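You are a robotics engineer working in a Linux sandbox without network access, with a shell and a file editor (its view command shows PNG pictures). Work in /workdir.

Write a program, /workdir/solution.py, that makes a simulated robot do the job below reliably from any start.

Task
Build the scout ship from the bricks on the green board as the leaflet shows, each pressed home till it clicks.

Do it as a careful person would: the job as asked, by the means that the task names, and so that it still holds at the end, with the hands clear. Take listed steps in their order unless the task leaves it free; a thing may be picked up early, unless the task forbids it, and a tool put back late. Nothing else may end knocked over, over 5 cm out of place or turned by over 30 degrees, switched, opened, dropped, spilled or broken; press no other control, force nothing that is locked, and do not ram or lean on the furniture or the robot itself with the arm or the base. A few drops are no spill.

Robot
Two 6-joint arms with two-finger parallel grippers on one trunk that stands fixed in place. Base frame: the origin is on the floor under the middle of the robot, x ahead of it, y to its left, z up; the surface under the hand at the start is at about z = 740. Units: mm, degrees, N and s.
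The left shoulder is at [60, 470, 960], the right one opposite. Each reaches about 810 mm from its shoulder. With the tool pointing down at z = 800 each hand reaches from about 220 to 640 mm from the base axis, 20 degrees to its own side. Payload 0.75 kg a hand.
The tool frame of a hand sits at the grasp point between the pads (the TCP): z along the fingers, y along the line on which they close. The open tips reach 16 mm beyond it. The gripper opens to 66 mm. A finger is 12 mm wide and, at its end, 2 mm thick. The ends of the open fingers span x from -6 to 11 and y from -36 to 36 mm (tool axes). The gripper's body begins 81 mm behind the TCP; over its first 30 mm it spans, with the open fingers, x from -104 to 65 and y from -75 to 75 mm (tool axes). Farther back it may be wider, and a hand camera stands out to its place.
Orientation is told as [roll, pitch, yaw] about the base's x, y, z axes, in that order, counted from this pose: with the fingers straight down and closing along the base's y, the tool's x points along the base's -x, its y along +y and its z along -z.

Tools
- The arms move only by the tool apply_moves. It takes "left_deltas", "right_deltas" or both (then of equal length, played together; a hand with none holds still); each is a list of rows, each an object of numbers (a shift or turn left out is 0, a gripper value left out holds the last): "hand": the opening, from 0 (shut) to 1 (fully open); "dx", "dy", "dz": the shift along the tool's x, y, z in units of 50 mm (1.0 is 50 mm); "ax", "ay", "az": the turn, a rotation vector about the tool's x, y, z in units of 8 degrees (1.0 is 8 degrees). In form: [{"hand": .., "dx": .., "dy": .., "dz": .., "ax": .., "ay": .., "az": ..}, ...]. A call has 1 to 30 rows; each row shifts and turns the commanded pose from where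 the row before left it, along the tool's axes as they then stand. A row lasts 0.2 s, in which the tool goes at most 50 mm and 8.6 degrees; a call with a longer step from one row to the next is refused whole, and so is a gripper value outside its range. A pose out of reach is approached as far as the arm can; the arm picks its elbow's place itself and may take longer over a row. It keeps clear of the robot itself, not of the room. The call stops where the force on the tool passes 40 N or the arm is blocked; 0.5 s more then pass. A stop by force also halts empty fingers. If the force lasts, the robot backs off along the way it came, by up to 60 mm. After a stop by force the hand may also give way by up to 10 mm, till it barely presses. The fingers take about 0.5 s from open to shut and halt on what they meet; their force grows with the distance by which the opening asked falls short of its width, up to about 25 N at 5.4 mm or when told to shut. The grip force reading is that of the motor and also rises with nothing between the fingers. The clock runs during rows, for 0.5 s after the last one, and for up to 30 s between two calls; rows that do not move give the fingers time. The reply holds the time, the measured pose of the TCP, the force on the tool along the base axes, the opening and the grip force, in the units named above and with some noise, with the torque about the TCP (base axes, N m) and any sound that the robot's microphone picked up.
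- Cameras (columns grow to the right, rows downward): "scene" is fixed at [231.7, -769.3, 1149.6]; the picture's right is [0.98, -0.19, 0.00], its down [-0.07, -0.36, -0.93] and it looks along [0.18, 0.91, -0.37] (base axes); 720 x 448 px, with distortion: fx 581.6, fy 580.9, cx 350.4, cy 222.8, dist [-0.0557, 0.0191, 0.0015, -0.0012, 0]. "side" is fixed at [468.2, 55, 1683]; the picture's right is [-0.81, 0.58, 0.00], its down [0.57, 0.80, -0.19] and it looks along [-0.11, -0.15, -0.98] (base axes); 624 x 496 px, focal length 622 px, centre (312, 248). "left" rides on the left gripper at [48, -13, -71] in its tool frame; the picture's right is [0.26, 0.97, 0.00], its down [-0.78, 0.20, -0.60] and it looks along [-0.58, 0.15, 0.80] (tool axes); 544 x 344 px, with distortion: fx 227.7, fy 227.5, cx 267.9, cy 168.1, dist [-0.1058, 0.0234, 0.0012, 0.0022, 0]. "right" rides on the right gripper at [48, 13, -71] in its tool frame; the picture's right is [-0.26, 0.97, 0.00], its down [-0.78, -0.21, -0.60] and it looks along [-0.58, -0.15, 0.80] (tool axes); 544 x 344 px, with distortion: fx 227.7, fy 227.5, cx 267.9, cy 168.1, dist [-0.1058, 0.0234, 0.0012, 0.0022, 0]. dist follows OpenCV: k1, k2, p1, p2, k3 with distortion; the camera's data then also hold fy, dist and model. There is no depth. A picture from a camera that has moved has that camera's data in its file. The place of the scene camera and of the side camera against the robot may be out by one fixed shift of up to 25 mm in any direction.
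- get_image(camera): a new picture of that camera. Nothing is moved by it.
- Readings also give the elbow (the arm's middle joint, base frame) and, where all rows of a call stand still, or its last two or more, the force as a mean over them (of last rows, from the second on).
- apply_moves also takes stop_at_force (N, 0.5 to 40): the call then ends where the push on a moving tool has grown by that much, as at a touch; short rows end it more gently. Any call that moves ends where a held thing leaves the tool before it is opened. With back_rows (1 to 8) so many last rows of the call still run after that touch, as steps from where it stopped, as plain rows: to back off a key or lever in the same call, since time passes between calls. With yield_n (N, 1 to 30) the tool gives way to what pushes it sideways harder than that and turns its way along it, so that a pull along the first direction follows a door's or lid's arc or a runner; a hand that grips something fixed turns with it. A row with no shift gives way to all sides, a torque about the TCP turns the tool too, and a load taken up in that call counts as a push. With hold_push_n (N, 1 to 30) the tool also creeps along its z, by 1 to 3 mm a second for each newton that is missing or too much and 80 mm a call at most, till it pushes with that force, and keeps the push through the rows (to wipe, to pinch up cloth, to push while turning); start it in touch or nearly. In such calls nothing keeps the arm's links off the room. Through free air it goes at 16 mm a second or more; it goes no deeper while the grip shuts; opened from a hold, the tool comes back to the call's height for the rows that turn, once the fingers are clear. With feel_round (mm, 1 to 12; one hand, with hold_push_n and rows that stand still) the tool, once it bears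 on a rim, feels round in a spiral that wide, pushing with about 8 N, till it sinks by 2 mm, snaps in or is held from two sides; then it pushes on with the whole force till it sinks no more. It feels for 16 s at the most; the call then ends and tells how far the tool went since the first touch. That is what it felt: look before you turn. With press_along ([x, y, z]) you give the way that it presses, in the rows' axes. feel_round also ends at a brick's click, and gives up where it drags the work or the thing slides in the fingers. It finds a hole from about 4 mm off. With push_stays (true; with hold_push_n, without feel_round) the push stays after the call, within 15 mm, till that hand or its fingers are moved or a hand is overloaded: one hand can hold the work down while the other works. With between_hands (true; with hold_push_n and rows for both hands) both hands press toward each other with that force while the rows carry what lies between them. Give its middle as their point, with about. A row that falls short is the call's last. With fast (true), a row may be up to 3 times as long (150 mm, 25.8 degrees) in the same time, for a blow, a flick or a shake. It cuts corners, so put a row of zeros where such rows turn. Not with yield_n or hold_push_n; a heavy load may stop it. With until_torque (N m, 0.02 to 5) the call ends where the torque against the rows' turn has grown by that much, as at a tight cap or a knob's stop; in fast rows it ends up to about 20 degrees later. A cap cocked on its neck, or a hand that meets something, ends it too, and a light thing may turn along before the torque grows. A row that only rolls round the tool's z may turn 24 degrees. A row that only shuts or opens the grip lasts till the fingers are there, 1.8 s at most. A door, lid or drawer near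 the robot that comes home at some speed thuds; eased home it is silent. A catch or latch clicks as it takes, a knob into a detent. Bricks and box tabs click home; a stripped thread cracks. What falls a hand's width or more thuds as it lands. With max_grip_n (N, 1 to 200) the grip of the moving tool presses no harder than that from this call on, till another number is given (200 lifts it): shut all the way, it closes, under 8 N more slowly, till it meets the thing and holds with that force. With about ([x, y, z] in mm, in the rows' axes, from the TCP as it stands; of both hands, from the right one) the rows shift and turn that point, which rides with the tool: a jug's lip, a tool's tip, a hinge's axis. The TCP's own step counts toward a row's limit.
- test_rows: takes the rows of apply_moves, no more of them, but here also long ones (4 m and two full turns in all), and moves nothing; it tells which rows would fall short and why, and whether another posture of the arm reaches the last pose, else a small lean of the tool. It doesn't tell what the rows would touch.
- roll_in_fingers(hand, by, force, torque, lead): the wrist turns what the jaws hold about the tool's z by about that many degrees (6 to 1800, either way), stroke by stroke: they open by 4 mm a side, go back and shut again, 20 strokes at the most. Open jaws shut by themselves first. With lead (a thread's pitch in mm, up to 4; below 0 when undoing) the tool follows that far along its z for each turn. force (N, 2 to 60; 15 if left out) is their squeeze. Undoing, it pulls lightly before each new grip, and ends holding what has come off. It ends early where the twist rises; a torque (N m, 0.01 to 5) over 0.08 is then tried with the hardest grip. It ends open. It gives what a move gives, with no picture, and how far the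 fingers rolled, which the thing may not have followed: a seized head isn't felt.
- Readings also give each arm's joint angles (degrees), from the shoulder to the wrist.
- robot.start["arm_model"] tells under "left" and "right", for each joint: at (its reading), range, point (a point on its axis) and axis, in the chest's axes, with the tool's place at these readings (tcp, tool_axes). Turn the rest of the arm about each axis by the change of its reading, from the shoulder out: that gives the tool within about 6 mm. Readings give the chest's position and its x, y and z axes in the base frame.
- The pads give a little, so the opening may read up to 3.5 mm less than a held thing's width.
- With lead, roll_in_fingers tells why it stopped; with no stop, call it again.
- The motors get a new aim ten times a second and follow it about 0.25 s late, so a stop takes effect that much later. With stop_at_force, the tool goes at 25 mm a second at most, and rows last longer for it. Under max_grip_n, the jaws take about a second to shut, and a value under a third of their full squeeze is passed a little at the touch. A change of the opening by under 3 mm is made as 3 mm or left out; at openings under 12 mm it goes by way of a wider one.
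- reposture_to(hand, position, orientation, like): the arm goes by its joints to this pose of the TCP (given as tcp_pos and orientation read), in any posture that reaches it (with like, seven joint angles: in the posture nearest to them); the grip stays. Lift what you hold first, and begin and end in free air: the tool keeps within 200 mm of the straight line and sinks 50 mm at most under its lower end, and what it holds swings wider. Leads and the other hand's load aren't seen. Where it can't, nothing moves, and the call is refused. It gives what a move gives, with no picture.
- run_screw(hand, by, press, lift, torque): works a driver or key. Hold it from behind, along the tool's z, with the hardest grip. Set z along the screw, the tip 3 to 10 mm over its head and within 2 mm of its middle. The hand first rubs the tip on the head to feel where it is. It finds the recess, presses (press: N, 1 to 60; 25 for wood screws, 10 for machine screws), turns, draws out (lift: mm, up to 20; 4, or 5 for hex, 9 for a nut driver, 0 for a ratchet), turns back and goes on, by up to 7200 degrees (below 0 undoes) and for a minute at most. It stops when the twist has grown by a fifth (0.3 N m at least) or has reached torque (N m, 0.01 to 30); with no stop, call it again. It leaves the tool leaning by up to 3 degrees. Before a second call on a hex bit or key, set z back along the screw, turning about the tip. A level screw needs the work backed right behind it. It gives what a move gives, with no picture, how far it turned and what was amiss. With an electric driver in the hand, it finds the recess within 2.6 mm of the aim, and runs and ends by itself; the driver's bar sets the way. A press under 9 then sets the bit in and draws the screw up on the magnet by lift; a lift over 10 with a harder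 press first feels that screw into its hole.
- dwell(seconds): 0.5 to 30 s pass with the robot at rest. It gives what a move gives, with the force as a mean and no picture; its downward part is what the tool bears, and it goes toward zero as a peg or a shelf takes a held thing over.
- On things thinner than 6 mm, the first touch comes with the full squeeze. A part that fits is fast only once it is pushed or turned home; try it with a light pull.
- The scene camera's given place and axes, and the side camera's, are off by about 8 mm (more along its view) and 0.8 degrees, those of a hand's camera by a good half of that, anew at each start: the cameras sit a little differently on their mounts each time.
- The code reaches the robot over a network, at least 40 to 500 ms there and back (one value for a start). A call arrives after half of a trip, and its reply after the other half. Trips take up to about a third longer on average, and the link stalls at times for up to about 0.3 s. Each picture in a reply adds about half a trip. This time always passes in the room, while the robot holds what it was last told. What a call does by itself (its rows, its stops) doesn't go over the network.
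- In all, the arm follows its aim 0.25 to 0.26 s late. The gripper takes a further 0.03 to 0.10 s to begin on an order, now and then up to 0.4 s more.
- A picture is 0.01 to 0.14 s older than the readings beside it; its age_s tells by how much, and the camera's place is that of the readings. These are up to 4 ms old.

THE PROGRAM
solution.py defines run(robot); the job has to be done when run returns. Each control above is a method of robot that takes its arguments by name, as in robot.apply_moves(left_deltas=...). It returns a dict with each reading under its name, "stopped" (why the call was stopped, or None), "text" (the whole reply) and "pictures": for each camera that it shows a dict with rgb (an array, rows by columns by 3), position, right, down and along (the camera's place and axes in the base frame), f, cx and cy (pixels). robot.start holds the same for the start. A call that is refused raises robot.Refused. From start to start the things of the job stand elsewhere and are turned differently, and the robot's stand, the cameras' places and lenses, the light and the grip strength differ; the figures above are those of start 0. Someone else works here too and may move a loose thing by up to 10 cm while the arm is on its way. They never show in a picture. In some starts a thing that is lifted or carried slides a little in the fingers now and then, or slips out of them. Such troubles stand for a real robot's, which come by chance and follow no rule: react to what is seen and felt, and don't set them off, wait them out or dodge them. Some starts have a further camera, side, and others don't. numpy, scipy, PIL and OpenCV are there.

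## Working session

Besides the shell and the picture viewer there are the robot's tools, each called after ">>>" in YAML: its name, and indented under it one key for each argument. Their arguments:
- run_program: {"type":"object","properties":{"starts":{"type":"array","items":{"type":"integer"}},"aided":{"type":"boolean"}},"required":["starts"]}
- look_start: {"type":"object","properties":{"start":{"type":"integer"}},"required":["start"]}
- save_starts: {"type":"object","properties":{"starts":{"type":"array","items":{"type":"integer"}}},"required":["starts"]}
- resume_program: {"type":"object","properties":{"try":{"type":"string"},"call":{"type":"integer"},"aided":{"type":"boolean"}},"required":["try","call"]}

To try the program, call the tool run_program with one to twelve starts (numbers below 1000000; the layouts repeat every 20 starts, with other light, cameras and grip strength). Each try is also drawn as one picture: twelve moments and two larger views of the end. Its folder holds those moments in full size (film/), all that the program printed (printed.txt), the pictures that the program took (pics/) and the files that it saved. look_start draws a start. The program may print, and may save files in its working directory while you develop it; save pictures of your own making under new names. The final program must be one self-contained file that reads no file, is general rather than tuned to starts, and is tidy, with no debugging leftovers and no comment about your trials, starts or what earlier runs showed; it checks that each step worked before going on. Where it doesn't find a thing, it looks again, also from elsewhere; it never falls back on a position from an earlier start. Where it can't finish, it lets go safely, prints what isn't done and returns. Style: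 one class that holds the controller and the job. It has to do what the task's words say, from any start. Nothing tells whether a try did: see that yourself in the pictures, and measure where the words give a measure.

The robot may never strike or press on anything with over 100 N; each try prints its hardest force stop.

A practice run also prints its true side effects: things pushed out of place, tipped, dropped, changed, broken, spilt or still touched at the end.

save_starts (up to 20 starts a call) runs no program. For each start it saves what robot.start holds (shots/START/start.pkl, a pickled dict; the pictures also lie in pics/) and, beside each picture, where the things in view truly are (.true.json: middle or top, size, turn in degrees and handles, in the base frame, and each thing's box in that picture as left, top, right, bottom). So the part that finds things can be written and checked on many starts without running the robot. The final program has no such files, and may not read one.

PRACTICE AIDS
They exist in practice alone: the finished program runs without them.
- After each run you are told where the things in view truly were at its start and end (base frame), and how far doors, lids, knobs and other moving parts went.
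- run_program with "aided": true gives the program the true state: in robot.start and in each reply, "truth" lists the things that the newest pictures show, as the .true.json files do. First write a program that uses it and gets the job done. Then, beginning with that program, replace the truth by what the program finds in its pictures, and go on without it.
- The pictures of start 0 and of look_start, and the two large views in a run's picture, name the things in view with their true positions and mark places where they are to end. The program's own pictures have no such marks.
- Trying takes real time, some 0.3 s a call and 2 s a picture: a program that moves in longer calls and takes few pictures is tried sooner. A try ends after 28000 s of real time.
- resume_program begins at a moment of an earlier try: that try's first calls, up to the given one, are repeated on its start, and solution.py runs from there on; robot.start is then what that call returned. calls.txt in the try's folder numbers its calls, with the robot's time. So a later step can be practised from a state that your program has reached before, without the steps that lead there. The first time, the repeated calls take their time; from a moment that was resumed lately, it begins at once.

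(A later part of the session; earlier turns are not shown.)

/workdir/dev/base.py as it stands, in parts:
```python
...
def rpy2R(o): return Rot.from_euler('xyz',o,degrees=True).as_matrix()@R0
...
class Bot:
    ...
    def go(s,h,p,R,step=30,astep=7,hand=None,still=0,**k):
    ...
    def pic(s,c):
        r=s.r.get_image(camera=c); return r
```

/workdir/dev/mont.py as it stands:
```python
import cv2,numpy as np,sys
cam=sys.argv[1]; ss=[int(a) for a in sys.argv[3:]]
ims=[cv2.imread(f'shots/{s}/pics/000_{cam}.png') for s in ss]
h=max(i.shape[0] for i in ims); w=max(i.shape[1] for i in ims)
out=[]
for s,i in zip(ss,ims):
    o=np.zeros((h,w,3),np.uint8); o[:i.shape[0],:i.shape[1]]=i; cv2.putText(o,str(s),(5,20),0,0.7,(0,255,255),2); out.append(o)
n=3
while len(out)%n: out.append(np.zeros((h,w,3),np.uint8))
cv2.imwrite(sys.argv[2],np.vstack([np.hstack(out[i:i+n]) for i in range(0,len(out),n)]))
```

View /workdir/view/a.png

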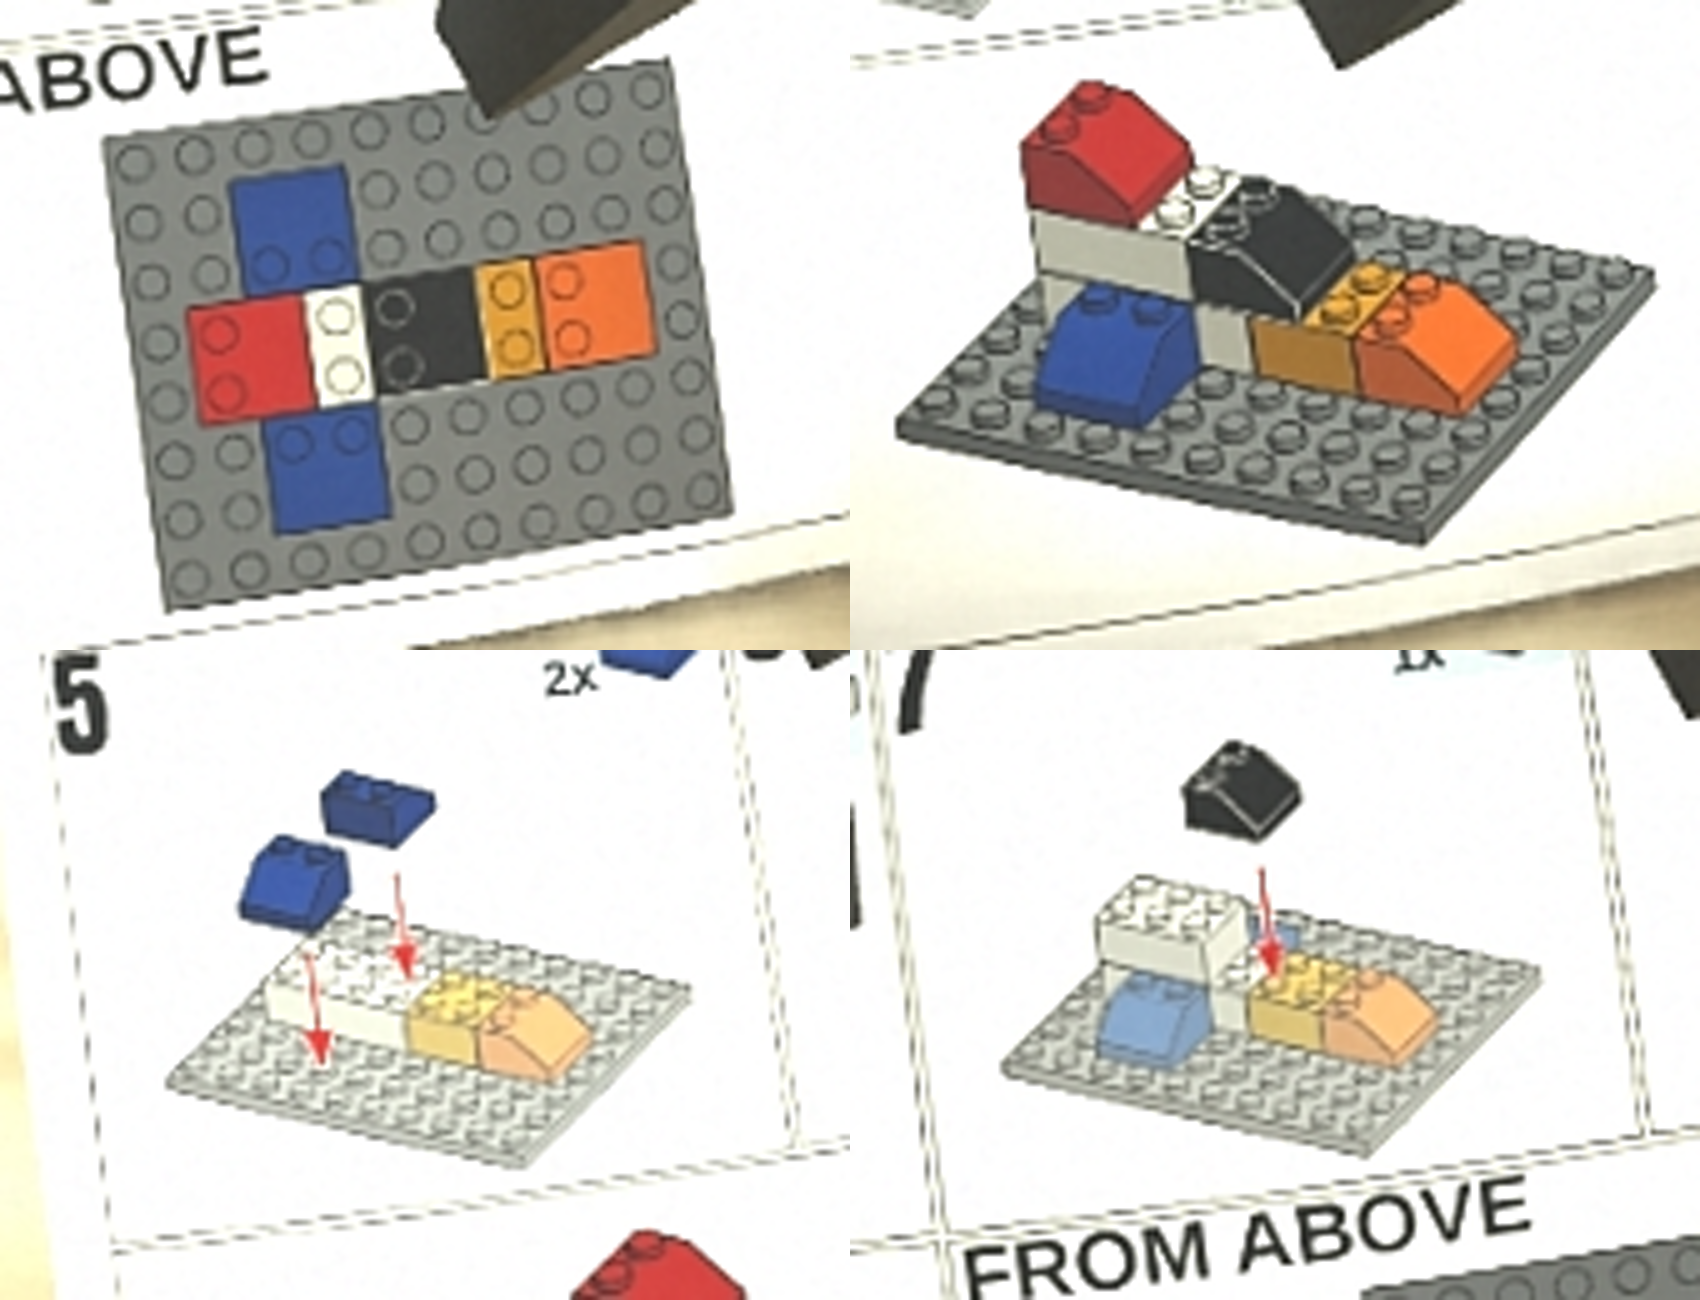

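View /workdir/view/b.png

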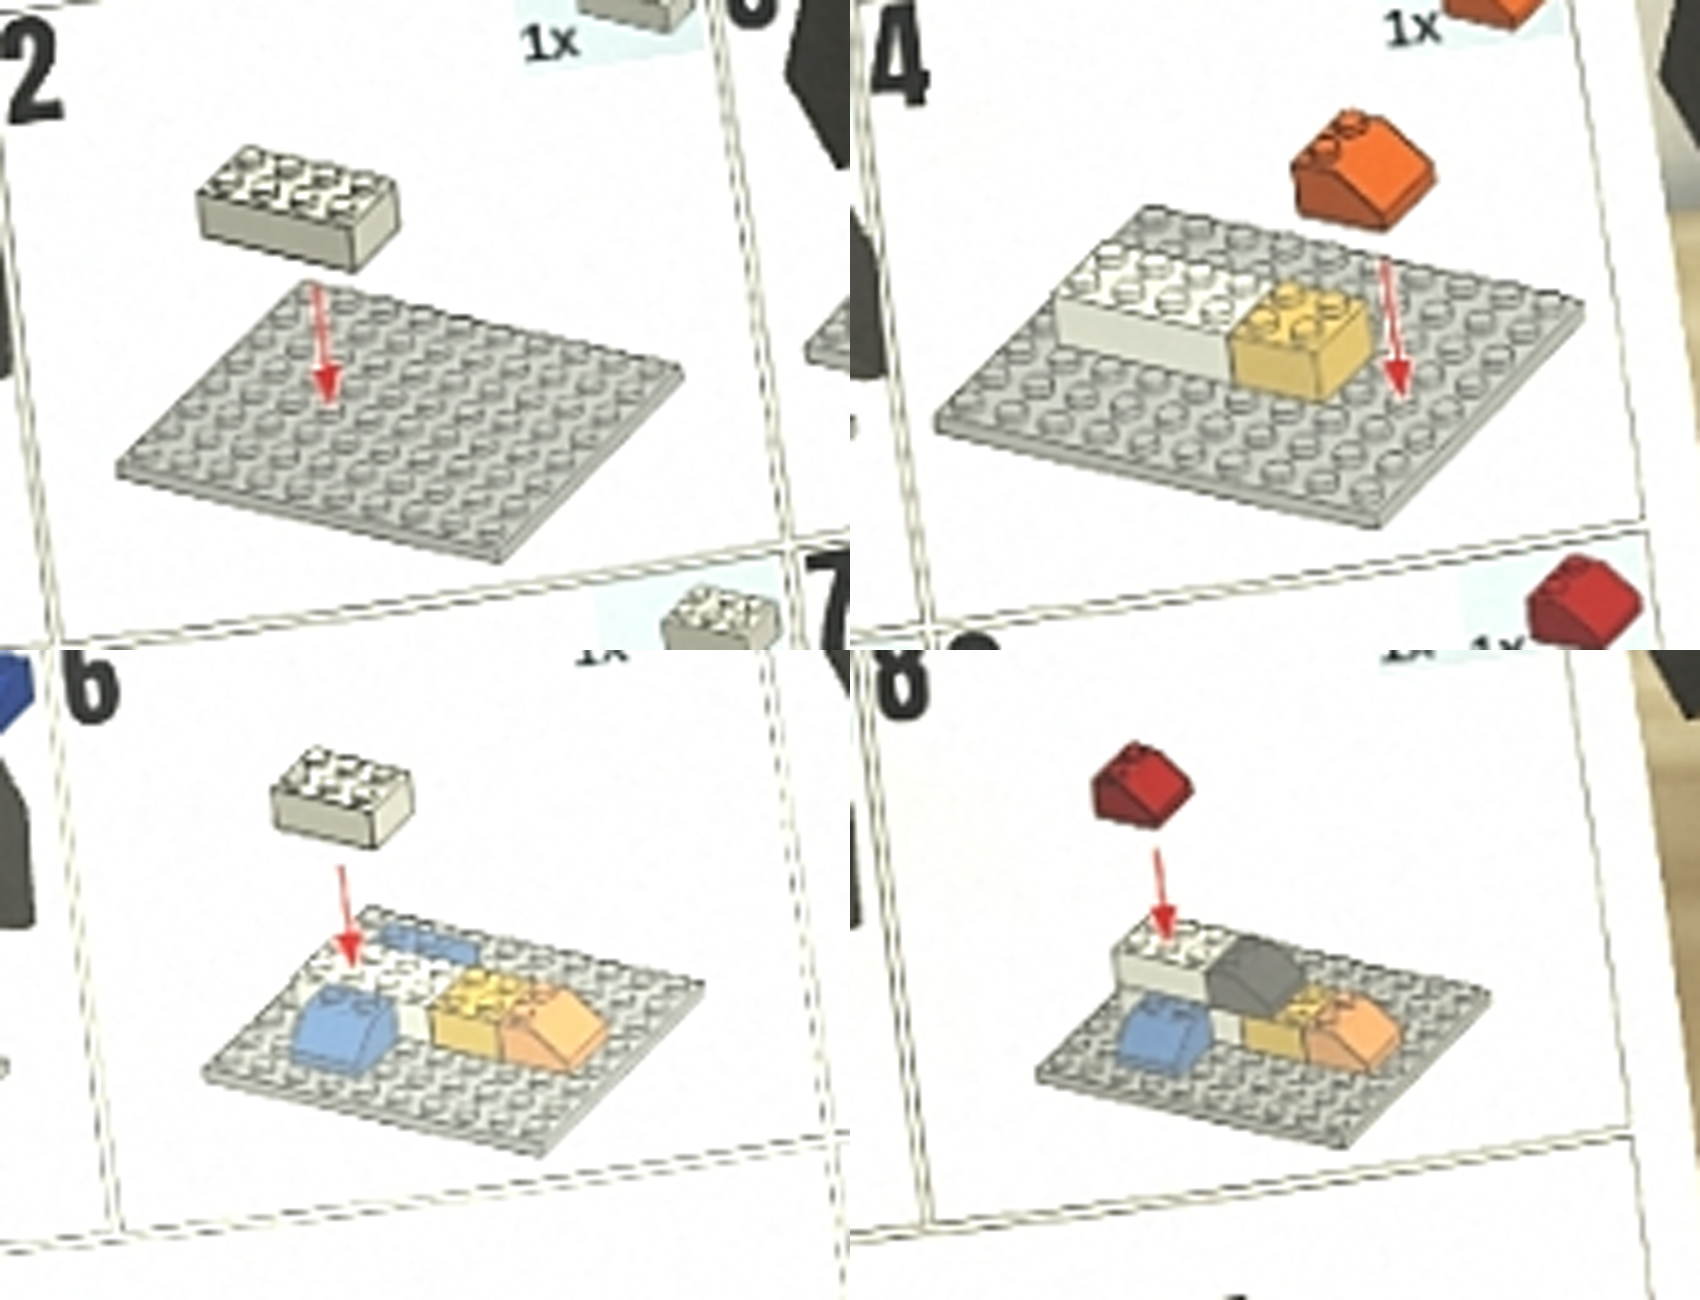

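```bash
cd /workdir; python3 dev/mont.py scene view/a.png 9 10 11 12 13 14 15 16 17 18 19; cat > dev/e2.py <<'E'
def run(robot):
    b=Bot(robot); h='right'; log=[]
    def rec(tag,pic=False):
        d={k:v for k,v in b.last.items() if k not in('pictures','truth')}; d['cmd']=b.cmd[h]; d['tag']=tag
        if pic: d['pic']=b.pic(h)['pictures'][h]
        log.append(d)
    b.go('left',[300,330,1030],rpy2R([0,0,0]))
    P=np.array([331,-110,800.]); R=rpy2R([0,0,0])
    b.go(h,P+[0,0,100],R,still=2); rec('hi',True)
    b.go(h,P,R,still=2); rec('lo',True)
    for ax in range(3):
        e=np.eye(3)[ax]
        for k in (2,4,6,8,10,12,10,8,6,4,2,0,-2,-4,-6,-8,-4,0):
            b.go(h,P+e*k,R); rec(f'ax{ax}',k in(12,-8))
    rng=np.random.default_rng(0)
    for trial in range(4):
        b.go(h,P+rng.normal(size=3)*8,R)
        rows=[]
        for i in range(14):
            a=(1-i/14)*(-1)**i
            p=P+a*np.array([8,8,8.]); 
            rows+=b.rows(h,p,R,step=49); b.cmd[h]=(p,R)
        b.last=robot.apply_moves(right_deltas=rows)
        b.go(h,P,R); rec('dither',True)
    for w in (0.6,0.3,0.24,0.0):
        b.go(h,P,R,hand=w,still=3); rec('w',True)
    pickle.dump(log,open('log.pkl','wb'))
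E
cat dev/base.py dev/e2.py > solution.py
```

```text
(no output)
```

View /workdir/view/a.png

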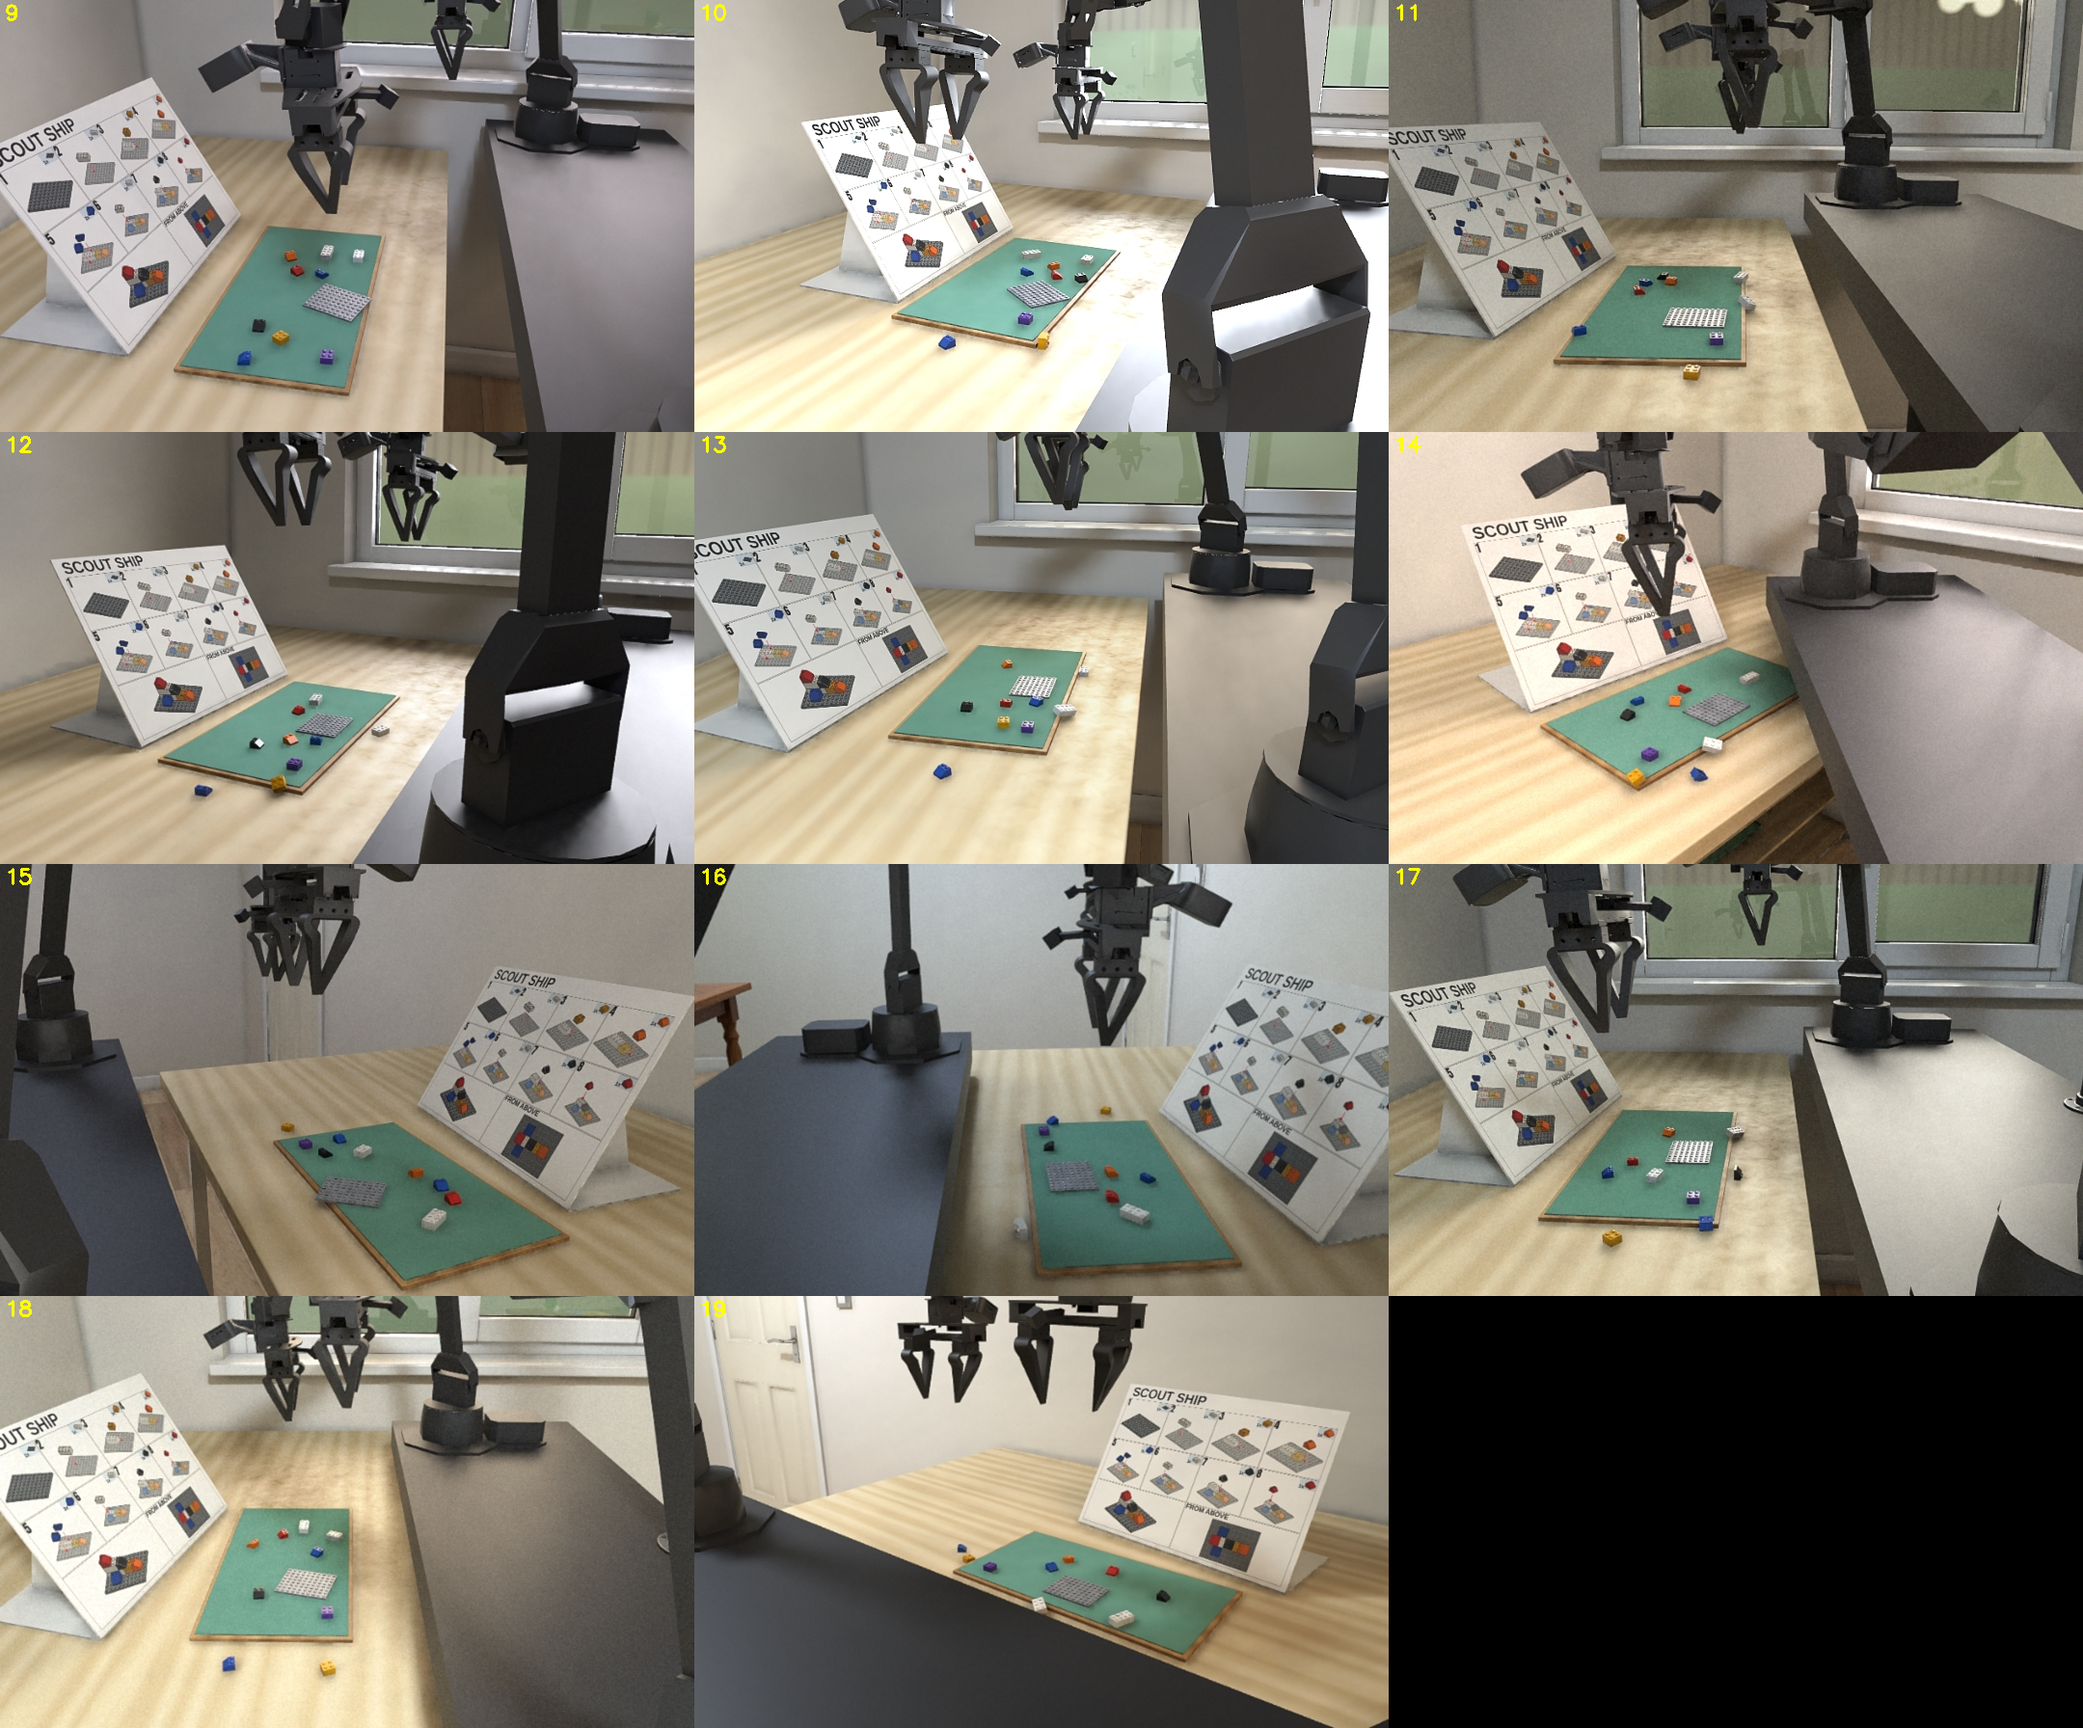

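>>> run_program:
  starts: [8]

```text
start 8: the program ran to its end; ended at 78 s after 89 calls; force stops 0; side effects: none; picture: runs/003_start8/film.png
truly, at the start (base frame, mm): grey base plate middle [331.0, -110.0, 750.0], turned -89.0 degrees; white two-by-four brick middle [393.0, -227.0, 754.0], turned -95.0 degrees; yellow two-by-two brick middle [406.0, 95.0, 750.0], turned 138.0 degrees; orange two-by-two sloped brick middle [441.0, -50.0, 754.0], turned 55.0 degrees; blue two-by-two sloped brick middle [302.0, 160.0, 746.0], turned 72.0 degrees; blue two-by-two sloped brick middle [383.0, -46.0, 754.0], turned -32.0 degrees; white two-by-three brick middle [411.0, -6.0, 754.0], turned -84.0 degrees; black two-by-two sloped brick middle [258.0, -59.0, 748.0], turned 97.0 degrees; red two-by-two sloped brick middle [413.0, -188.0, 754.0], turned 179.0 degrees; building board middle [380.0, -110.0, 744.0], turned -90.0 degrees; purple two-by-two brick middle [306.0, 40.0, 754.0], turned -86.0 degrees; scout ship leaflet middle [638.0, -115.0, 873.0], turned -87.0 degrees
truly, at the end (base frame, mm): grey base plate middle [331.0, -110.0, 750.0], turned -89.0 degrees; white two-by-four brick middle [393.0, -227.0, 754.0], turned -95.0 degrees; yellow two-by-two brick middle [406.0, 95.0, 750.0], turned 138.0 degrees; orange two-by-two sloped brick middle [441.0, -50.0, 754.0], turned 55.0 degrees; blue two-by-two sloped brick middle [302.0, 160.0, 746.0], turned 72.0 degrees; blue two-by-two sloped brick middle [383.0, -46.0, 754.0], turned -32.0 degrees; white two-by-three brick middle [411.0, -6.0, 754.0], turned -84.0 degrees; black two-by-two sloped brick middle [258.0, -59.0, 748.0], turned 97.0 degrees; red two-by-two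 sloped brick middle [413.0, -188.0, 754.0], turned 179.0 degrees; building board middle [380.0, -110.0, 744.0], turned -90.0 degrees; purple two-by-two brick middle [306.0, 40.0, 754.0], turned -86.0 degrees; scout ship leaflet middle [638.0, -115.0, 873.0], turned -87.0 degrees
1. -110.  794.] [0. 0. 0.] err [1.5 1.9 4.8] [ 0.3 -0.1  0.1] F [0.0, -0.7, 0.9] w 66.0 J [53.0, 32.9, 0.0, 94.2, 0.2, 52.6, 52.7] []
right t 48.6 cmd [ 331. -110.  792.] [0. 0. 0.] err [1.6 1.9 5.2] [ 0.3 -0.1  0.1] F [-0.3, -0.8, 1.3] w 66.0 J [53.0, 33.1, 0.0, 94.2, 0.2, 52.4, 52.7] []
right t 49.5 cmd [ 331. -110.  796.] [0. 0. 0.] err [1.5 1.9 1.1] [ 0.3 -0.1  0.1] F [-0.4, 0.4, 0.4] w 66.0 J [53.0, 33.1, 0.0, 94.3, 0.2, 52.4, 52.7] []
right t 50.4 cmd [ 331. -110.  800.] [0. 0. 0.] err [ 0.7  0.8 -3.1] [-0.1  0.2  0.1] F [1.2, 1.4, -1.2] w 66.0 J [53.0, 33.1, 0.0, 94.3, 0.2, 52.8, 52.7] []
right t 51.2 cmd [ 332.  -111.1  805.1] [0. 0. 0.] err [-1.8 -0.1 -7.9] [-0.6  0.6  0.1] F [0.4, 0.5, -2.2] w 66.0 J [53.0, 33.1, 0.0, 94.3, 0.2, 53.5, 52.7] []
right t 55.4 cmd [ 331. -110.  800.] [0. 0. 0.] err [ 0.  -0.2 -2.8] [-0.2  0.3  0.1] F [0.5, -0.7, -0.4] w 66.0 J [53.0, 33.0, 0.0, 94.3, 0.2, 53.0, 52.7] []
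right t 56.3 cmd [ 331.8 -114.3  802.9] [0. 0. 0.] err [-0.6  1.9 -6.8] [-0.4  0.5  0.1] F [2.4, 2.5, -0.6] w 66.0 J [52.8, 33.0, 0.0, 94.6, 0.2, 53.0, 52.5] []
right t 60.5 cmd [ 331. -110.  800.] [0. 0. 0.] err [ 0.2 -0.7 -2.6] [-0.2  0.3  0. ] F [-0.2, 0.8, -0.3] w 66.0 J [52.9, 33.0, 0.0, 94.4, 0.2, 53.0, 52.7] []
right t 61.5 cmd [ 341.4 -102.4  794.4] [0. 0. 0.] err [-1.1  1.7  2.4] [ 0.3 -0.1  0.1] F [-1.8, -1.8, 1.3] w 66.0 J [52.7, 34.8, 0.0, 91.1, 0.2, 53.9, 52.5] []
right t 65.7 cmd [ 331. -110.  800.] [0. 0. 0.] err [-1.4 -1.1 -5.9] [-0.6  0.6  0.1] F [-0.3, 0.3, -1.9] w 66.0 J [53.0, 33.4, 0.0, 94.4, 0.2, 53.0, 52.8] []
right t 66.6 cmd [ 320.9 -115.   800.3] [0. 0. 0.] err [ 0.7 -1.2 -6.3] [-0.7  0.7  0.1] F [1.0, 3.3, -1.2] w 66.0 J [53.4, 32.1, 0.0, 96.8, 0.2, 52.1, 53.2] []
right t 70.8 cmd [ 331. -110.  800.] [0. 0. 0.] err [-0.7  1.3  0.5] [0.1 0.  0.1] F [0.1, -1.2, -0.4] w 66.0 J [53.1, 32.5, 0.0, 94.5, 0.2, 52.9, 52.9] []
right t 72.6 cmd [ 331. -110.  800.] [0. 0. 0.] err [-0.6  1.3  0.5] [0.2 0.  0.1] F [0.0, 0.2, 0.3] w 40.0 J [53.1, 32.5, 0.0, 94.5, 0.2, 52.9, 52.9] []
right t 74.3 cmd [ 331. -110.  800.] [0. 0. 0.] err [-0.5  1.3  0.5] [0.2 0.  0.1] F [-0.1, 0.2, -0.4] w 20.0 J [53.1, 32.5, 0.0, 94.5, 0.2, 52.9, 52.9] []
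right t 76.0 cmd [ 331. -110.  800.] [0. 0. 0.] err [-0.5  1.3  0.5] [0.2 0.  0.1] F [-0.2, 0.2, 0.1] w 16.0 J [53.1, 32.5, 0.0, 94.5, 0.2, 52.9, 52.9] []
right t 77.8 cmd [ 331. -110.  800.] [0. 0. 0.] err [-0.4  1.3  0.4] [0.2 0.  0.1] F [-0.2, 0.5, 0.2] w 0.0 J [53.1, 32.5, 0.0, 94.5, 0.2, 52.9, 52.9] []
```

```bash
cd /workdir; ls runs; cat runs/003*/printed.txt | cut -c1-200
```

```text
002_start7
003_start8
left t 2.2 cmd [ 300.  330. 1030.] [0. 0. 0.] err [-1.6 -1.5  0.8] [-0.3  0.1  0.1] F [1.7, -1.5, 0.8] w 66.0 J [30.5, -15.2, 0.0, 111.8, 0.3, 83.3, 30.5] []
right t 4.2 cmd [ 331. -110.  900.] [0. 0. 0.] err [1.  1.8 5.8] [ 0.4 -0.3  0. ] F [-1.0, -1.0, 0.6] w 66.0 J [53.1, 22.7, 0.0, 88.4, 0.0, 68.3, 53.0] []
right t 6.2 cmd [ 331. -110.  800.] [0. 0. 0.] err [1.2 3.3 5.1] [ 0.5 -0.3  0.1] F [0.8, 1.1, 0.9] w 66.0 J [53.2, 32.2, 0.0, 94.1, 0.1, 53.2, 53.0] []
right t 7.1 cmd [ 333. -110.  800.] [0. 0. 0.] err [-1.2  2.7  2.9] [ 0.3 -0.2  0.2] F [-2.0, -2.1, 1.1] w 66.0 J [53.1, 32.5, 0.0, 94.1, 0.1, 53.2, 52.8] []
right t 7.9 cmd [ 335. -110.  800.] [0. 0. 0.] err [-1.3  1.9  2.1] [ 0.2 -0.1  0.2] F [-1.7, -2.3, 0.3] w 66.0 J [52.9, 32.6, 0.0, 93.9, 0.1, 53.2, 52.6] []
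right t 8.7 cmd [ 337. -110.  800.] [0. 0. 0.] err [-2.5  1.4  1.5] [ 0.2 -0.1  0.1] F [-1.9, -2.4, 0.3] w 66.0 J [52.7, 32.7, 0.0, 93.9, 0.1, 53.2, 52.5] []
right t 9.5 cmd [ 339. -110.  800.] [0. 0. 0.] err [-2.   0.8  2. ] [ 0.2 -0.1  0.1] F [-2.1, -2.5, 1.4] w 66.0 J [52.5, 32.8, 0.0, 93.5, 0.1, 53.4, 52.3] []
right t 10.3 cmd [ 341. -110.  800.] [0. 0. 0.] err [-1.6  1.1  2.4] [ 0.2 -0.1  0.1] F [-2.7, -2.8, 0.3] w 66.0 J [52.2, 33.0, 0.0, 93.1, 0.1, 53.7, 52.1] []
right t 11.1 cmd [ 343. -110.  800.] [0. 0. 0.] err [-1.4  1.3  2.9] [ 0.2 -0.1  0.1] F [-1.8, -2.2, 1.5] w 66.0 J [52.0, 33.2, 0.0, 92.7, 0.1, 53.9, 51.8] []
right t 12.0 cmd [ 341. -110.  800.] [0. 0. 0.] err [0.7 1.3 2.9] [ 0.2 -0.1  0.1] F [-1.0, -0.7, 0.0] w 66.0 J [52.0, 33.2, 0.0, 92.7, 0.1, 53.9, 51.8] []
right t 12.8 cmd [ 339. -110.  800.] [0. 0. 0.] err [2.5 1.1 2.6] [ 0.2 -0.1  0.1] F [0.7, 0.8, 0.4] w 66.0 J [52.0, 33.2, 0.0, 92.7, 0.1, 53.9, 51.9] []
right t 13.6 cmd [ 337. -110.  800.] [0. 0. 0.] err [1.6 0.7 0.8] [0.1 0.  0.1] F [0.5, 1.4, 0.8] w 66.0 J [52.3, 33.2, 0.0, 93.1, 0.1, 53.7, 52.1] []
right t 14.4 cmd [ 335. -110.  800.] [0. 0. 0.] err [1.9 0.8 0.1] [-0.   0.1  0.1] F [0.9, 0.6, -0.2] w 66.0 J [52.4, 33.2, 0.0, 93.3, 0.1, 53.6, 52.3] []
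right t 15.2 cmd [ 333. -110.  800.] [0. 0. 0.] err [ 1.9  0.5 -1.2] [-0.2  0.2  0.1] F [1.8, 1.8, -0.5] w 66.0 J [52.6, 33.2, 0.0, 93.6, 0.1, 53.5, 52.4] []
right t 16.0 cmd [ 331. -110.  800.] [0. 0. 0.] err [ 1.1 -0.5 -3.1] [-0.3  0.3  0.1] F [2.2, 1.6, -1.2] w 66.0 J [52.8, 33.2, 0.0, 94.1, 0.1, 53.2, 52.6] []
right t 16.8 cmd [ 329. -110.  800.] [0. 0. 0.] err [ 0.7 -0.4 -4.1] [-0.5  0.4  0.1] F [1.6, 1.9, 0.1] w 66.0 J [53.1, 33.2, 0.0, 94.4, 0.1, 53.1, 52.9] []
right t 17.6 cmd [ 327. -110.  800.] [0. 0. 0.] err [ 0.5 -0.9 -5.6] [-0.6  0.5  0.1] F [2.4, 3.1, -1.6] w 66.0 J [53.3, 33.2, 0.0, 94.7, 0.1, 52.9, 53.0] []
right t 18.4 cmd [ 325. -110.  800.] [0. 0. 0.] err [ 0.8 -0.9 -6.2] [-0.7  0.6  0.1] F [2.0, 2.8, -1.5] w 66.0 J [53.5, 33.1, 0.0, 95.0, 0.1, 52.8, 53.3] []
right t 19.2 cmd [ 323. -110.  800.] [0. 0. 0.] err [ 0.7 -1.6 -7.1] [-0.8  0.7  0. ] F [2.3, 3.2, -1.7] w 66.0 J [53.6, 33.1, 0.0, 95.3, 0.1, 52.7, 53.5] []
right t 20.2 cmd [ 327. -110.  800.] [0. 0. 0.] err [-3.1 -1.6 -7. ] [-0.8  0.7  0.1] F [0.1, -0.4, -1.8] w 66.0 J [53.6, 33.1, 0.0, 95.3, 0.1, 52.7, 53.4] []
right t 21.0 cmd [ 331. -110.  800.] [0. 0. 0.] err [-2.5 -0.5 -4.4] [-0.4  0.4  0.1] F [-1.0, 0.0, 0.2] w 66.0 J [53.2, 33.1, 0.0, 94.7, 0.1, 52.9, 53.0] []
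right t 21.8 cmd [ 331. -108.  800.] [0. 0. 0.] err [-1.3 -1.2 -3. ] [-0.2  0.3  0.1] F [-1.0, -0.7, -0.9] w 66.0 J [53.2, 33.0, 0.0, 94.4, 0.1, 53.0, 52.9] []
right t 22.6 cmd [ 331. -106.  800.] [0. 0. 0.] err [-0.1 -1.4 -1.1] [-0.1  0.2  0.1] F [-1.5, -1.5, -0.3] w 66.0 J [53.2, 33.0, 0.0, 93.9, 0.1, 53.3, 52.9] []
right t 23.4 cmd [ 331. -104.  800.] [0. 0. 0.] err [ 1.4 -0.4  1.9] [0.1 0.  0.1] F [-1.3, -2.3, 0.3] w 66.0 J [53.3, 33.1, 0.0, 93.2, 0.1, 53.7, 53.1] []
right t 24.2 cmd [ 331. -102.  800.] [0. 0. 0.] err [1.5 0.2 3.2] [ 0.3 -0.1  0. ] F [-1.9, -2.6, 0.4] w 66.0 J [53.4, 33.1, 0.0, 92.7, 0.1, 53.9, 53.3] []
right t 25.0 cmd [ 331. -100.  800.] [0. 0. 0.] err [0.7 0.2 2.8] [ 0.2 -0.1  0. ] F [-1.7, -1.8, 0.5] w 66.0 J [53.7, 33.4, 0.0, 92.3, 0.1, 54.1, 53.5] []
right t 25.8 cmd [331. -98. 800.] [0. 0. 0.] err [ 0.9 -0.1  3.5] [ 0.2 -0.1  0. ] F [-1.6, -2.2, 0.7] w 66.0 J [53.8, 33.6, 0.0, 91.9, 0.1, 54.4, 53.6] []
right t 26.7 cmd [ 331. -100.  800.] [0. 0. 0.] err [0.8 1.9 3.4] [ 0.2 -0.1  0. ] F [-0.3, -0.4, 0.1] w 66.0 J [53.8, 33.6, 0.0, 91.8, 0.1, 54.4, 53.6] []
right t 27.5 cmd [ 331. -102.  800.] [0. 0. 0.] err [0.  2.4 1.9] [0.1 0.1 0.1] F [0.4, 1.1, -1.1] w 66.0 J [53.8, 33.6, 0.0, 92.2, 0.1, 54.2, 53.6] []
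right t 28.3 cmd [ 331. -104.  800.] [0. 0. 0.] err [-0.6  2.  -0.3] [-0.1  0.2  0.1] F [0.8, 2.5, 0.4] w 66.0 J [53.7, 33.6, 0.0, 92.7, 0.2, 54.0, 53.5] []
right t 29.1 cmd [ 331. -106.  800.] [0. 0. 0.] err [-1.5  2.  -1.8] [-0.3  0.3  0.1] F [2.4, 2.5, -1.2] w 66.0 J [53.6, 33.6, 0.0, 93.1, 0.2, 53.8, 53.4] []
right t 29.9 cmd [ 331. -108.  800.] [0. 0. 0.] err [-1.5  1.3 -3.9] [-0.5  0.5  0.1] F [2.4, 1.5, -0.7] w 66.0 J [53.4, 33.6, 0.0, 93.6, 0.2, 53.5, 53.2] []
right t 30.7 cmd [ 331. -110.  800.] [0. 0. 0.] err [-1.8  1.1 -5.5] [-0.6  0.6  0.1] F [2.6, 3.4, -1.7] w 66.0 J [53.3, 33.6, 0.0, 94.0, 0.2, 53.3, 53.0] []
right t 31.5 cmd [ 331. -112.  800.] [0. 0. 0.] err [-2.4  0.8 -7. ] [-0.7  0.7  0.1] F [2.2, 2.4, -0.3] w 66.0 J [53.1, 33.5, 0.0, 94.5, 0.2, 53.0, 52.8] []
right t 32.3 cmd [ 331. -114.  800.] [0. 0. 0.] err [-1.3  1.1 -7.4] [-0.7  0.7  0.1] F [2.3, 2.9, -1.8] w 66.0 J [52.9, 33.4, 0.0, 94.7, 0.2, 52.9, 52.6] []
right t 33.1 cmd [ 331. -116.  800.] [0. 0. 0.] err [-2.   1.  -6.8] [-0.8  0.7  0.1] F [2.5, 3.6, -1.0] w 66.0 J [52.8, 33.1, 0.0, 95.2, 0.2, 52.8, 52.5] []
right t 33.9 cmd [ 331. -118.  800.] [0. 0. 0.] err [-2.2  0.1 -6.6] [-0.8  0.7  0.1] F [2.5, 2.3, -1.4] w 66.0 J [52.6, 32.7, 0.0, 95.9, 0.2, 52.5, 52.4] []
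right t 34.8 cmd [ 331. -114.  800.] [0. 0. 0.] err [-0.9 -2.5 -5.1] [-0.5  0.5  0.1] F [-0.9, -0.8, -0.1] w 66.0 J [52.6, 32.7, 0.0, 95.6, 0.2, 52.5, 52.4] []
right t 35.6 cmd [ 331. -110.  800.] [0. 0. 0.] err [ 1.4 -1.  -0.6] [-0.   0.1  0.1] F [-1.6, -1.8, 0.1] w 66.0 J [52.8, 32.6, 0.0, 94.5, 0.2, 52.9, 52.6] []
right t 36.4 cmd [ 331. -110.  802.] [0. 0. 0.] err [ 1.  -1.2 -2.4] [-0.1  0.2  0.1] F [-0.5, -1.3, -1.1] w 66.0 J [52.8, 32.7, 0.0, 94.5, 0.2, 53.1, 52.6] []
right t 37.2 cmd [ 331. -110.  804.] [0. 0. 0.] err [ 0.8 -1.7 -4.2] [-0.3  0.3  0.1] F [-0.2, -0.4, -0.7] w 66.0 J [52.8, 32.6, 0.0, 94.5, 0.2, 53.4, 52.6] []
right t 38.0 cmd [ 331. -110.  806.] [0. 0. 0.] err [ 0.  -2.5 -6.2] [-0.6  0.5  0.1] F [0.3, -0.4, -2.1] w 66.0 J [52.8, 32.6, 0.0, 94.5, 0.2, 53.7, 52.6] []
right t 38.8 cmd [ 331. -110.  808.] [0. 0. 0.] err [-0.4 -2.8 -7.8] [-0.7  0.7  0. ] F [0.3, 1.0, -2.0] w 66.0 J [52.8, 32.6, 0.0, 94.4, 0.2, 54.0, 52.6] []
right t 39.6 cmd [ 331. -110.  810.] [0. 0. 0.] err [-0.7 -3.1 -9.4] [-0.8  0.8  0. ] F [0.9, 1.1, -2.1] w 66.0 J [52.8, 32.6, 0.0, 94.4, 0.2, 54.2, 52.6] []
right t 40.4 cmd [ 331. -110.  812.] [0. 0. 0.] err [-1.7 -2.9 -9.9] [-0.9  0.8  0.1] F [-0.3, 0.4, -2.4] w 66.0 J [52.9, 32.4, 0.0, 94.3, 0.2, 54.5, 52.7] []
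right t 41.4 cmd [ 331. -110.  810.] [0. 0. 0.] err [-1.6 -2.7 -7.5] [-0.9  0.8  0.1] F [0.3, 0.8, -2.5] w 66.0 J [52.9, 32.4, 0.0, 94.3, 0.2, 54.5, 52.7] []
right t 42.2 cmd [ 331. -110.  808.] [0. 0. 0.] err [-1.4 -2.8 -5.1] [-0.8  0.8  0.1] F [-0.3, 0.8, -0.7] w 66.0 J [52.9, 32.4, 0.0, 94.3, 0.2, 54.5, 52.7] []
right t 43.0 cmd [ 331. -110.  806.] [0. 0. 0.] err [-0.9 -1.5 -3.2] [-0.6  0.6  0.1] F [-0.3, -0.5, -0.3] w 66.0 J [52.9, 32.4, 0.0, 94.3, 0.2, 54.2, 52.7] []
right t 43.8 cmd [ 331. -110.  804.] [0. 0. 0.] err [ 0.  -0.7 -1.1] [-0.3  0.4  0.1] F [0.1, 0.4, 0.4] w 66.0 J [52.9, 32.4, 0.0, 94.3, 0.2, 53.9, 52.7] []
right t 44.6 cmd [ 331. -110.  802.] [0. 0. 0.] err [0.4 0.3 0.8] [-0.1  0.2  0.1] F [0.9, -0.2, 0.4] w 66.0 J [52.9, 32.4, 0.0, 94.3, 0.2, 53.6, 52.7] []
right t 45.4 cmd [ 331. -110.  800.] [0. 0. 0.] err [0.5 0.5 2.8] [-0.   0.2  0.1] F [-1.3, -0.8, 1.3] w 66.0 J [52.9, 32.4, 0.0, 94.2, 0.2, 53.5, 52.7] []
right t 46.2 cmd [ 331. -110.  798.] [0. 0. 0.] err [1.5 1.6 4.3] [ 0.3 -0.1  0.1] F [-0.1, -0.7, 1.5] w 66.0 J [52.9, 32.4, 0.0, 94.2, 0.2, 53.0, 52.7] []
right t 47.0 cmd [ 331. -110.  796.] [0. 0. 0.] err [1.3 1.5 4.3] [0.2 0.  0.1] F [0.1, -0.9, 0.4] w 66.0 J [52.9, 32.7, 0.0, 94.2, 0.2, 52.9, 52.7] []
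right t 47.8 cmd [ 331. -110.  794.] [0. 0. 0.] err [1.5 1.9 4.8] [ 0.3 -0.1  0.1] F [0.0, -0.7, 0.9] w 66.0 J [53.0, 32.9, 0.0, 94.2, 0.2, 52.6, 52.7] []
right t 48.6 cmd [ 331. -110.  792.] [0. 0. 0.] err [1.6 1.9 5.2] [ 0.3 -0.1  0.1] F [-0.3, -0.8, 1.3] w 66.0 J [53.0, 33.1, 0.0, 94.2, 0.2, 52.4, 52.7] []
right t 49.5 cmd [ 331. -110.  796.] [0. 0. 0.] err [1.5 1.9 1.1] [ 0.3 -0.1  0.1] F [-0.4, 0.4, 0.4] w 66.0 J [53.0, 33.1, 0.0, 94.3, 0.2, 52.4, 52.7] []
right t 50.4 cmd [ 331. -110.  800.] [0. 0. 0.] err [ 0.7  0.8 -3.1] [-0.1  0.2  0.1] F [1.2, 1.4, -1.2] w 66.0 J [53.0, 33.1, 0.0, 94.3, 0.2, 52.8, 52.7] []
right t 51.2 cmd [ 332.  -111.1  805.1] [0. 0. 0.] err [-1.8 -0.1 -7.9] [-0.6  0.6  0.1] F [0.4, 0.5, -2.2] w 66.0 J [53.0, 33.1, 0.0, 94.3, 0.2, 53.5, 52.7] []
right t 55.4 cmd [ 331. -110.  800.] [0. 0. 0.] err [ 0.  -0.2 -2.8] [-0.2  0.3  0.1] F [0.5, -0.7, -0.4] w 66.0 J [53.0, 33.0, 0.0, 94.3, 0.2, 53.0, 52.7] []
right t 56.3 cmd [ 331.8 -114.3  802.9] [0. 0. 0.] err [-0.6  1.9 -6.8] [-0.4  0.5  0.1] F [2.4, 2.5, -0.6] w 66.0 J [52.8, 33.0, 0.0, 94.6, 0.2, 53.0, 52.5] []
right t 60.5 cmd [ 331. -110.  800.] [0. 0. 0.] err [ 0.2 -0.7 -2.6] [-0.2  0.3  0. ] F [-0.2, 0.8, -0.3] w 66.0 J [52.9, 33.0, 0.0, 94.4, 0.2, 53.0, 52.7] []
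right t 61.5 cmd [ 341.4 -102.4  794.4] [0. 0. 0.] err [-1.1  1.7  2.4] [ 0.3 -0.1  0.1] F [-1.8, -1.8, 1.3] w 66.0 J [52.7, 34.8, 0.0, 91.1, 0.2, 53.9, 52.5] []
right t 65.7 cmd [ 331. -110.  800.] [0. 0. 0.] err [-1.4 -1.1 -5.9] [-0.6  0.6  0.1] F [-0.3, 0.3, -1.9] w 66.0 J [53.0, 33.4, 0.0, 94.4, 0.2, 53.0, 52.8] []
right t 66.6 cmd [ 320.9 -115.   800.3] [0. 0. 0.] err [ 0.7 -1.2 -6.3] [-0.7  0.7  0.1] F [1.0, 3.3, -1.2] w 66.0 J [53.4, 32.1, 0.0, 96.8, 0.2, 52.1, 53.2] []
right t 70.8 cmd [ 331. -110.  800.] [0. 0. 0.] err [-0.7  1.3  0.5] [0.1 0.  0.1] F [0.1, -1.2, -0.4] w 66.0 J [53.1, 32.5, 0.0, 94.5, 0.2, 52.9, 52.9] []
right t 72.6 cmd [ 331. -110.  800.] [0. 0. 0.] err [-0.6  1.3  0.5] [0.2 0.  0.1] F [0.0, 0.2, 0.3] w 40.0 J [53.1, 32.5, 0.0, 94.5, 0.2, 52.9, 52.9] []
right t 74.3 cmd [ 331. -110.  800.] [0. 0. 0.] err [-0.5  1.3  0.5] [0.2 0.  0.1] F [-0.1, 0.2, -0.4] w 20.0 J [53.1, 32.5, 0.0, 94.5, 0.2, 52.9, 52.9] []
right t 76.0 cmd [ 331. -110.  800.] [0. 0. 0.] err [-0.5  1.3  0.5] [0.2 0.  0.1] F [-0.2, 0.2, 0.1] w 16.0 J [53.1, 32.5, 0.0, 94.5, 0.2, 52.9, 52.9] []
right t 77.8 cmd [ 331. -110.  800.] [0. 0. 0.] err [-0.4  1.3  0.4] [0.2 0.  0.1] F [-0.2, 0.5, 0.2] w 0.0 J [53.1, 32.5, 0.0, 94.5, 0.2, 52.9, 52.9] []
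```

```bash
cd /workdir; cat > dev/grid.py <<'E'
import cv2,numpy as np,sys
def grid(ims,n=3):
    h=max(i.shape[0] for i in ims); w=max(i.shape[1] for i in ims); out=[]
    for i in ims:
        o=np.zeros((h,w,3),np.uint8); o[:i.shape[0],:i.shape[1]]=i if i.ndim==3 else i[...,None]; out.append(o)
    while len(out)%n: out.append(np.zeros((h,w,3),np.uint8))
    return np.vstack([np.hstack(out[i:i+n]) for i in range(0,len(out),n)])
def up(i,k): return cv2.resize(i,None,fx=k,fy=k,interpolation=cv2.INTER_CUBIC)
if __name__=='__main__':
    k=float(sys.argv[2]); n=int(sys.argv[3])
    cv2.imwrite(sys.argv[1],grid([up(cv2.imread(f),k) for f in sys.argv[4:]],n))
E
ls runs/003*/pics/*.png | tr '\n' ' '; f=($(ls runs/003*/pics/*right.png)); python3 dev/grid.py view/a.png 1.8 2 ${f[1]} ${f[2]} ${f[13]} ${f[15]}
```

```text
runs/003_start8/pics/000_left.png runs/003_start8/pics/000_right.png runs/003_start8/pics/000_scene.png runs/003_start8/pics/000_side.png runs/003_start8/pics/003_right.png runs/003_start8/pics/006_right.png runs/003_start8/pics/013_right.png runs/003_start8/pics/026_right.png runs/003_start8/pics/036_right.png runs/003_start8/pics/049_right.png runs/003_start8/pics/059_right.png runs/003_start8/pics/071_right.png runs/003_start8/pics/078_right.png runs/003_start8/pics/084_right.png runs/003_start8/pics/089_right.png runs/003_start8/pics/094_right.png runs/003_start8/pics/096_right.png runs/003_start8/pics/098_right.png runs/003_start8/pics/101_right.png runs/003_start8/pics/103_right.png 
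```

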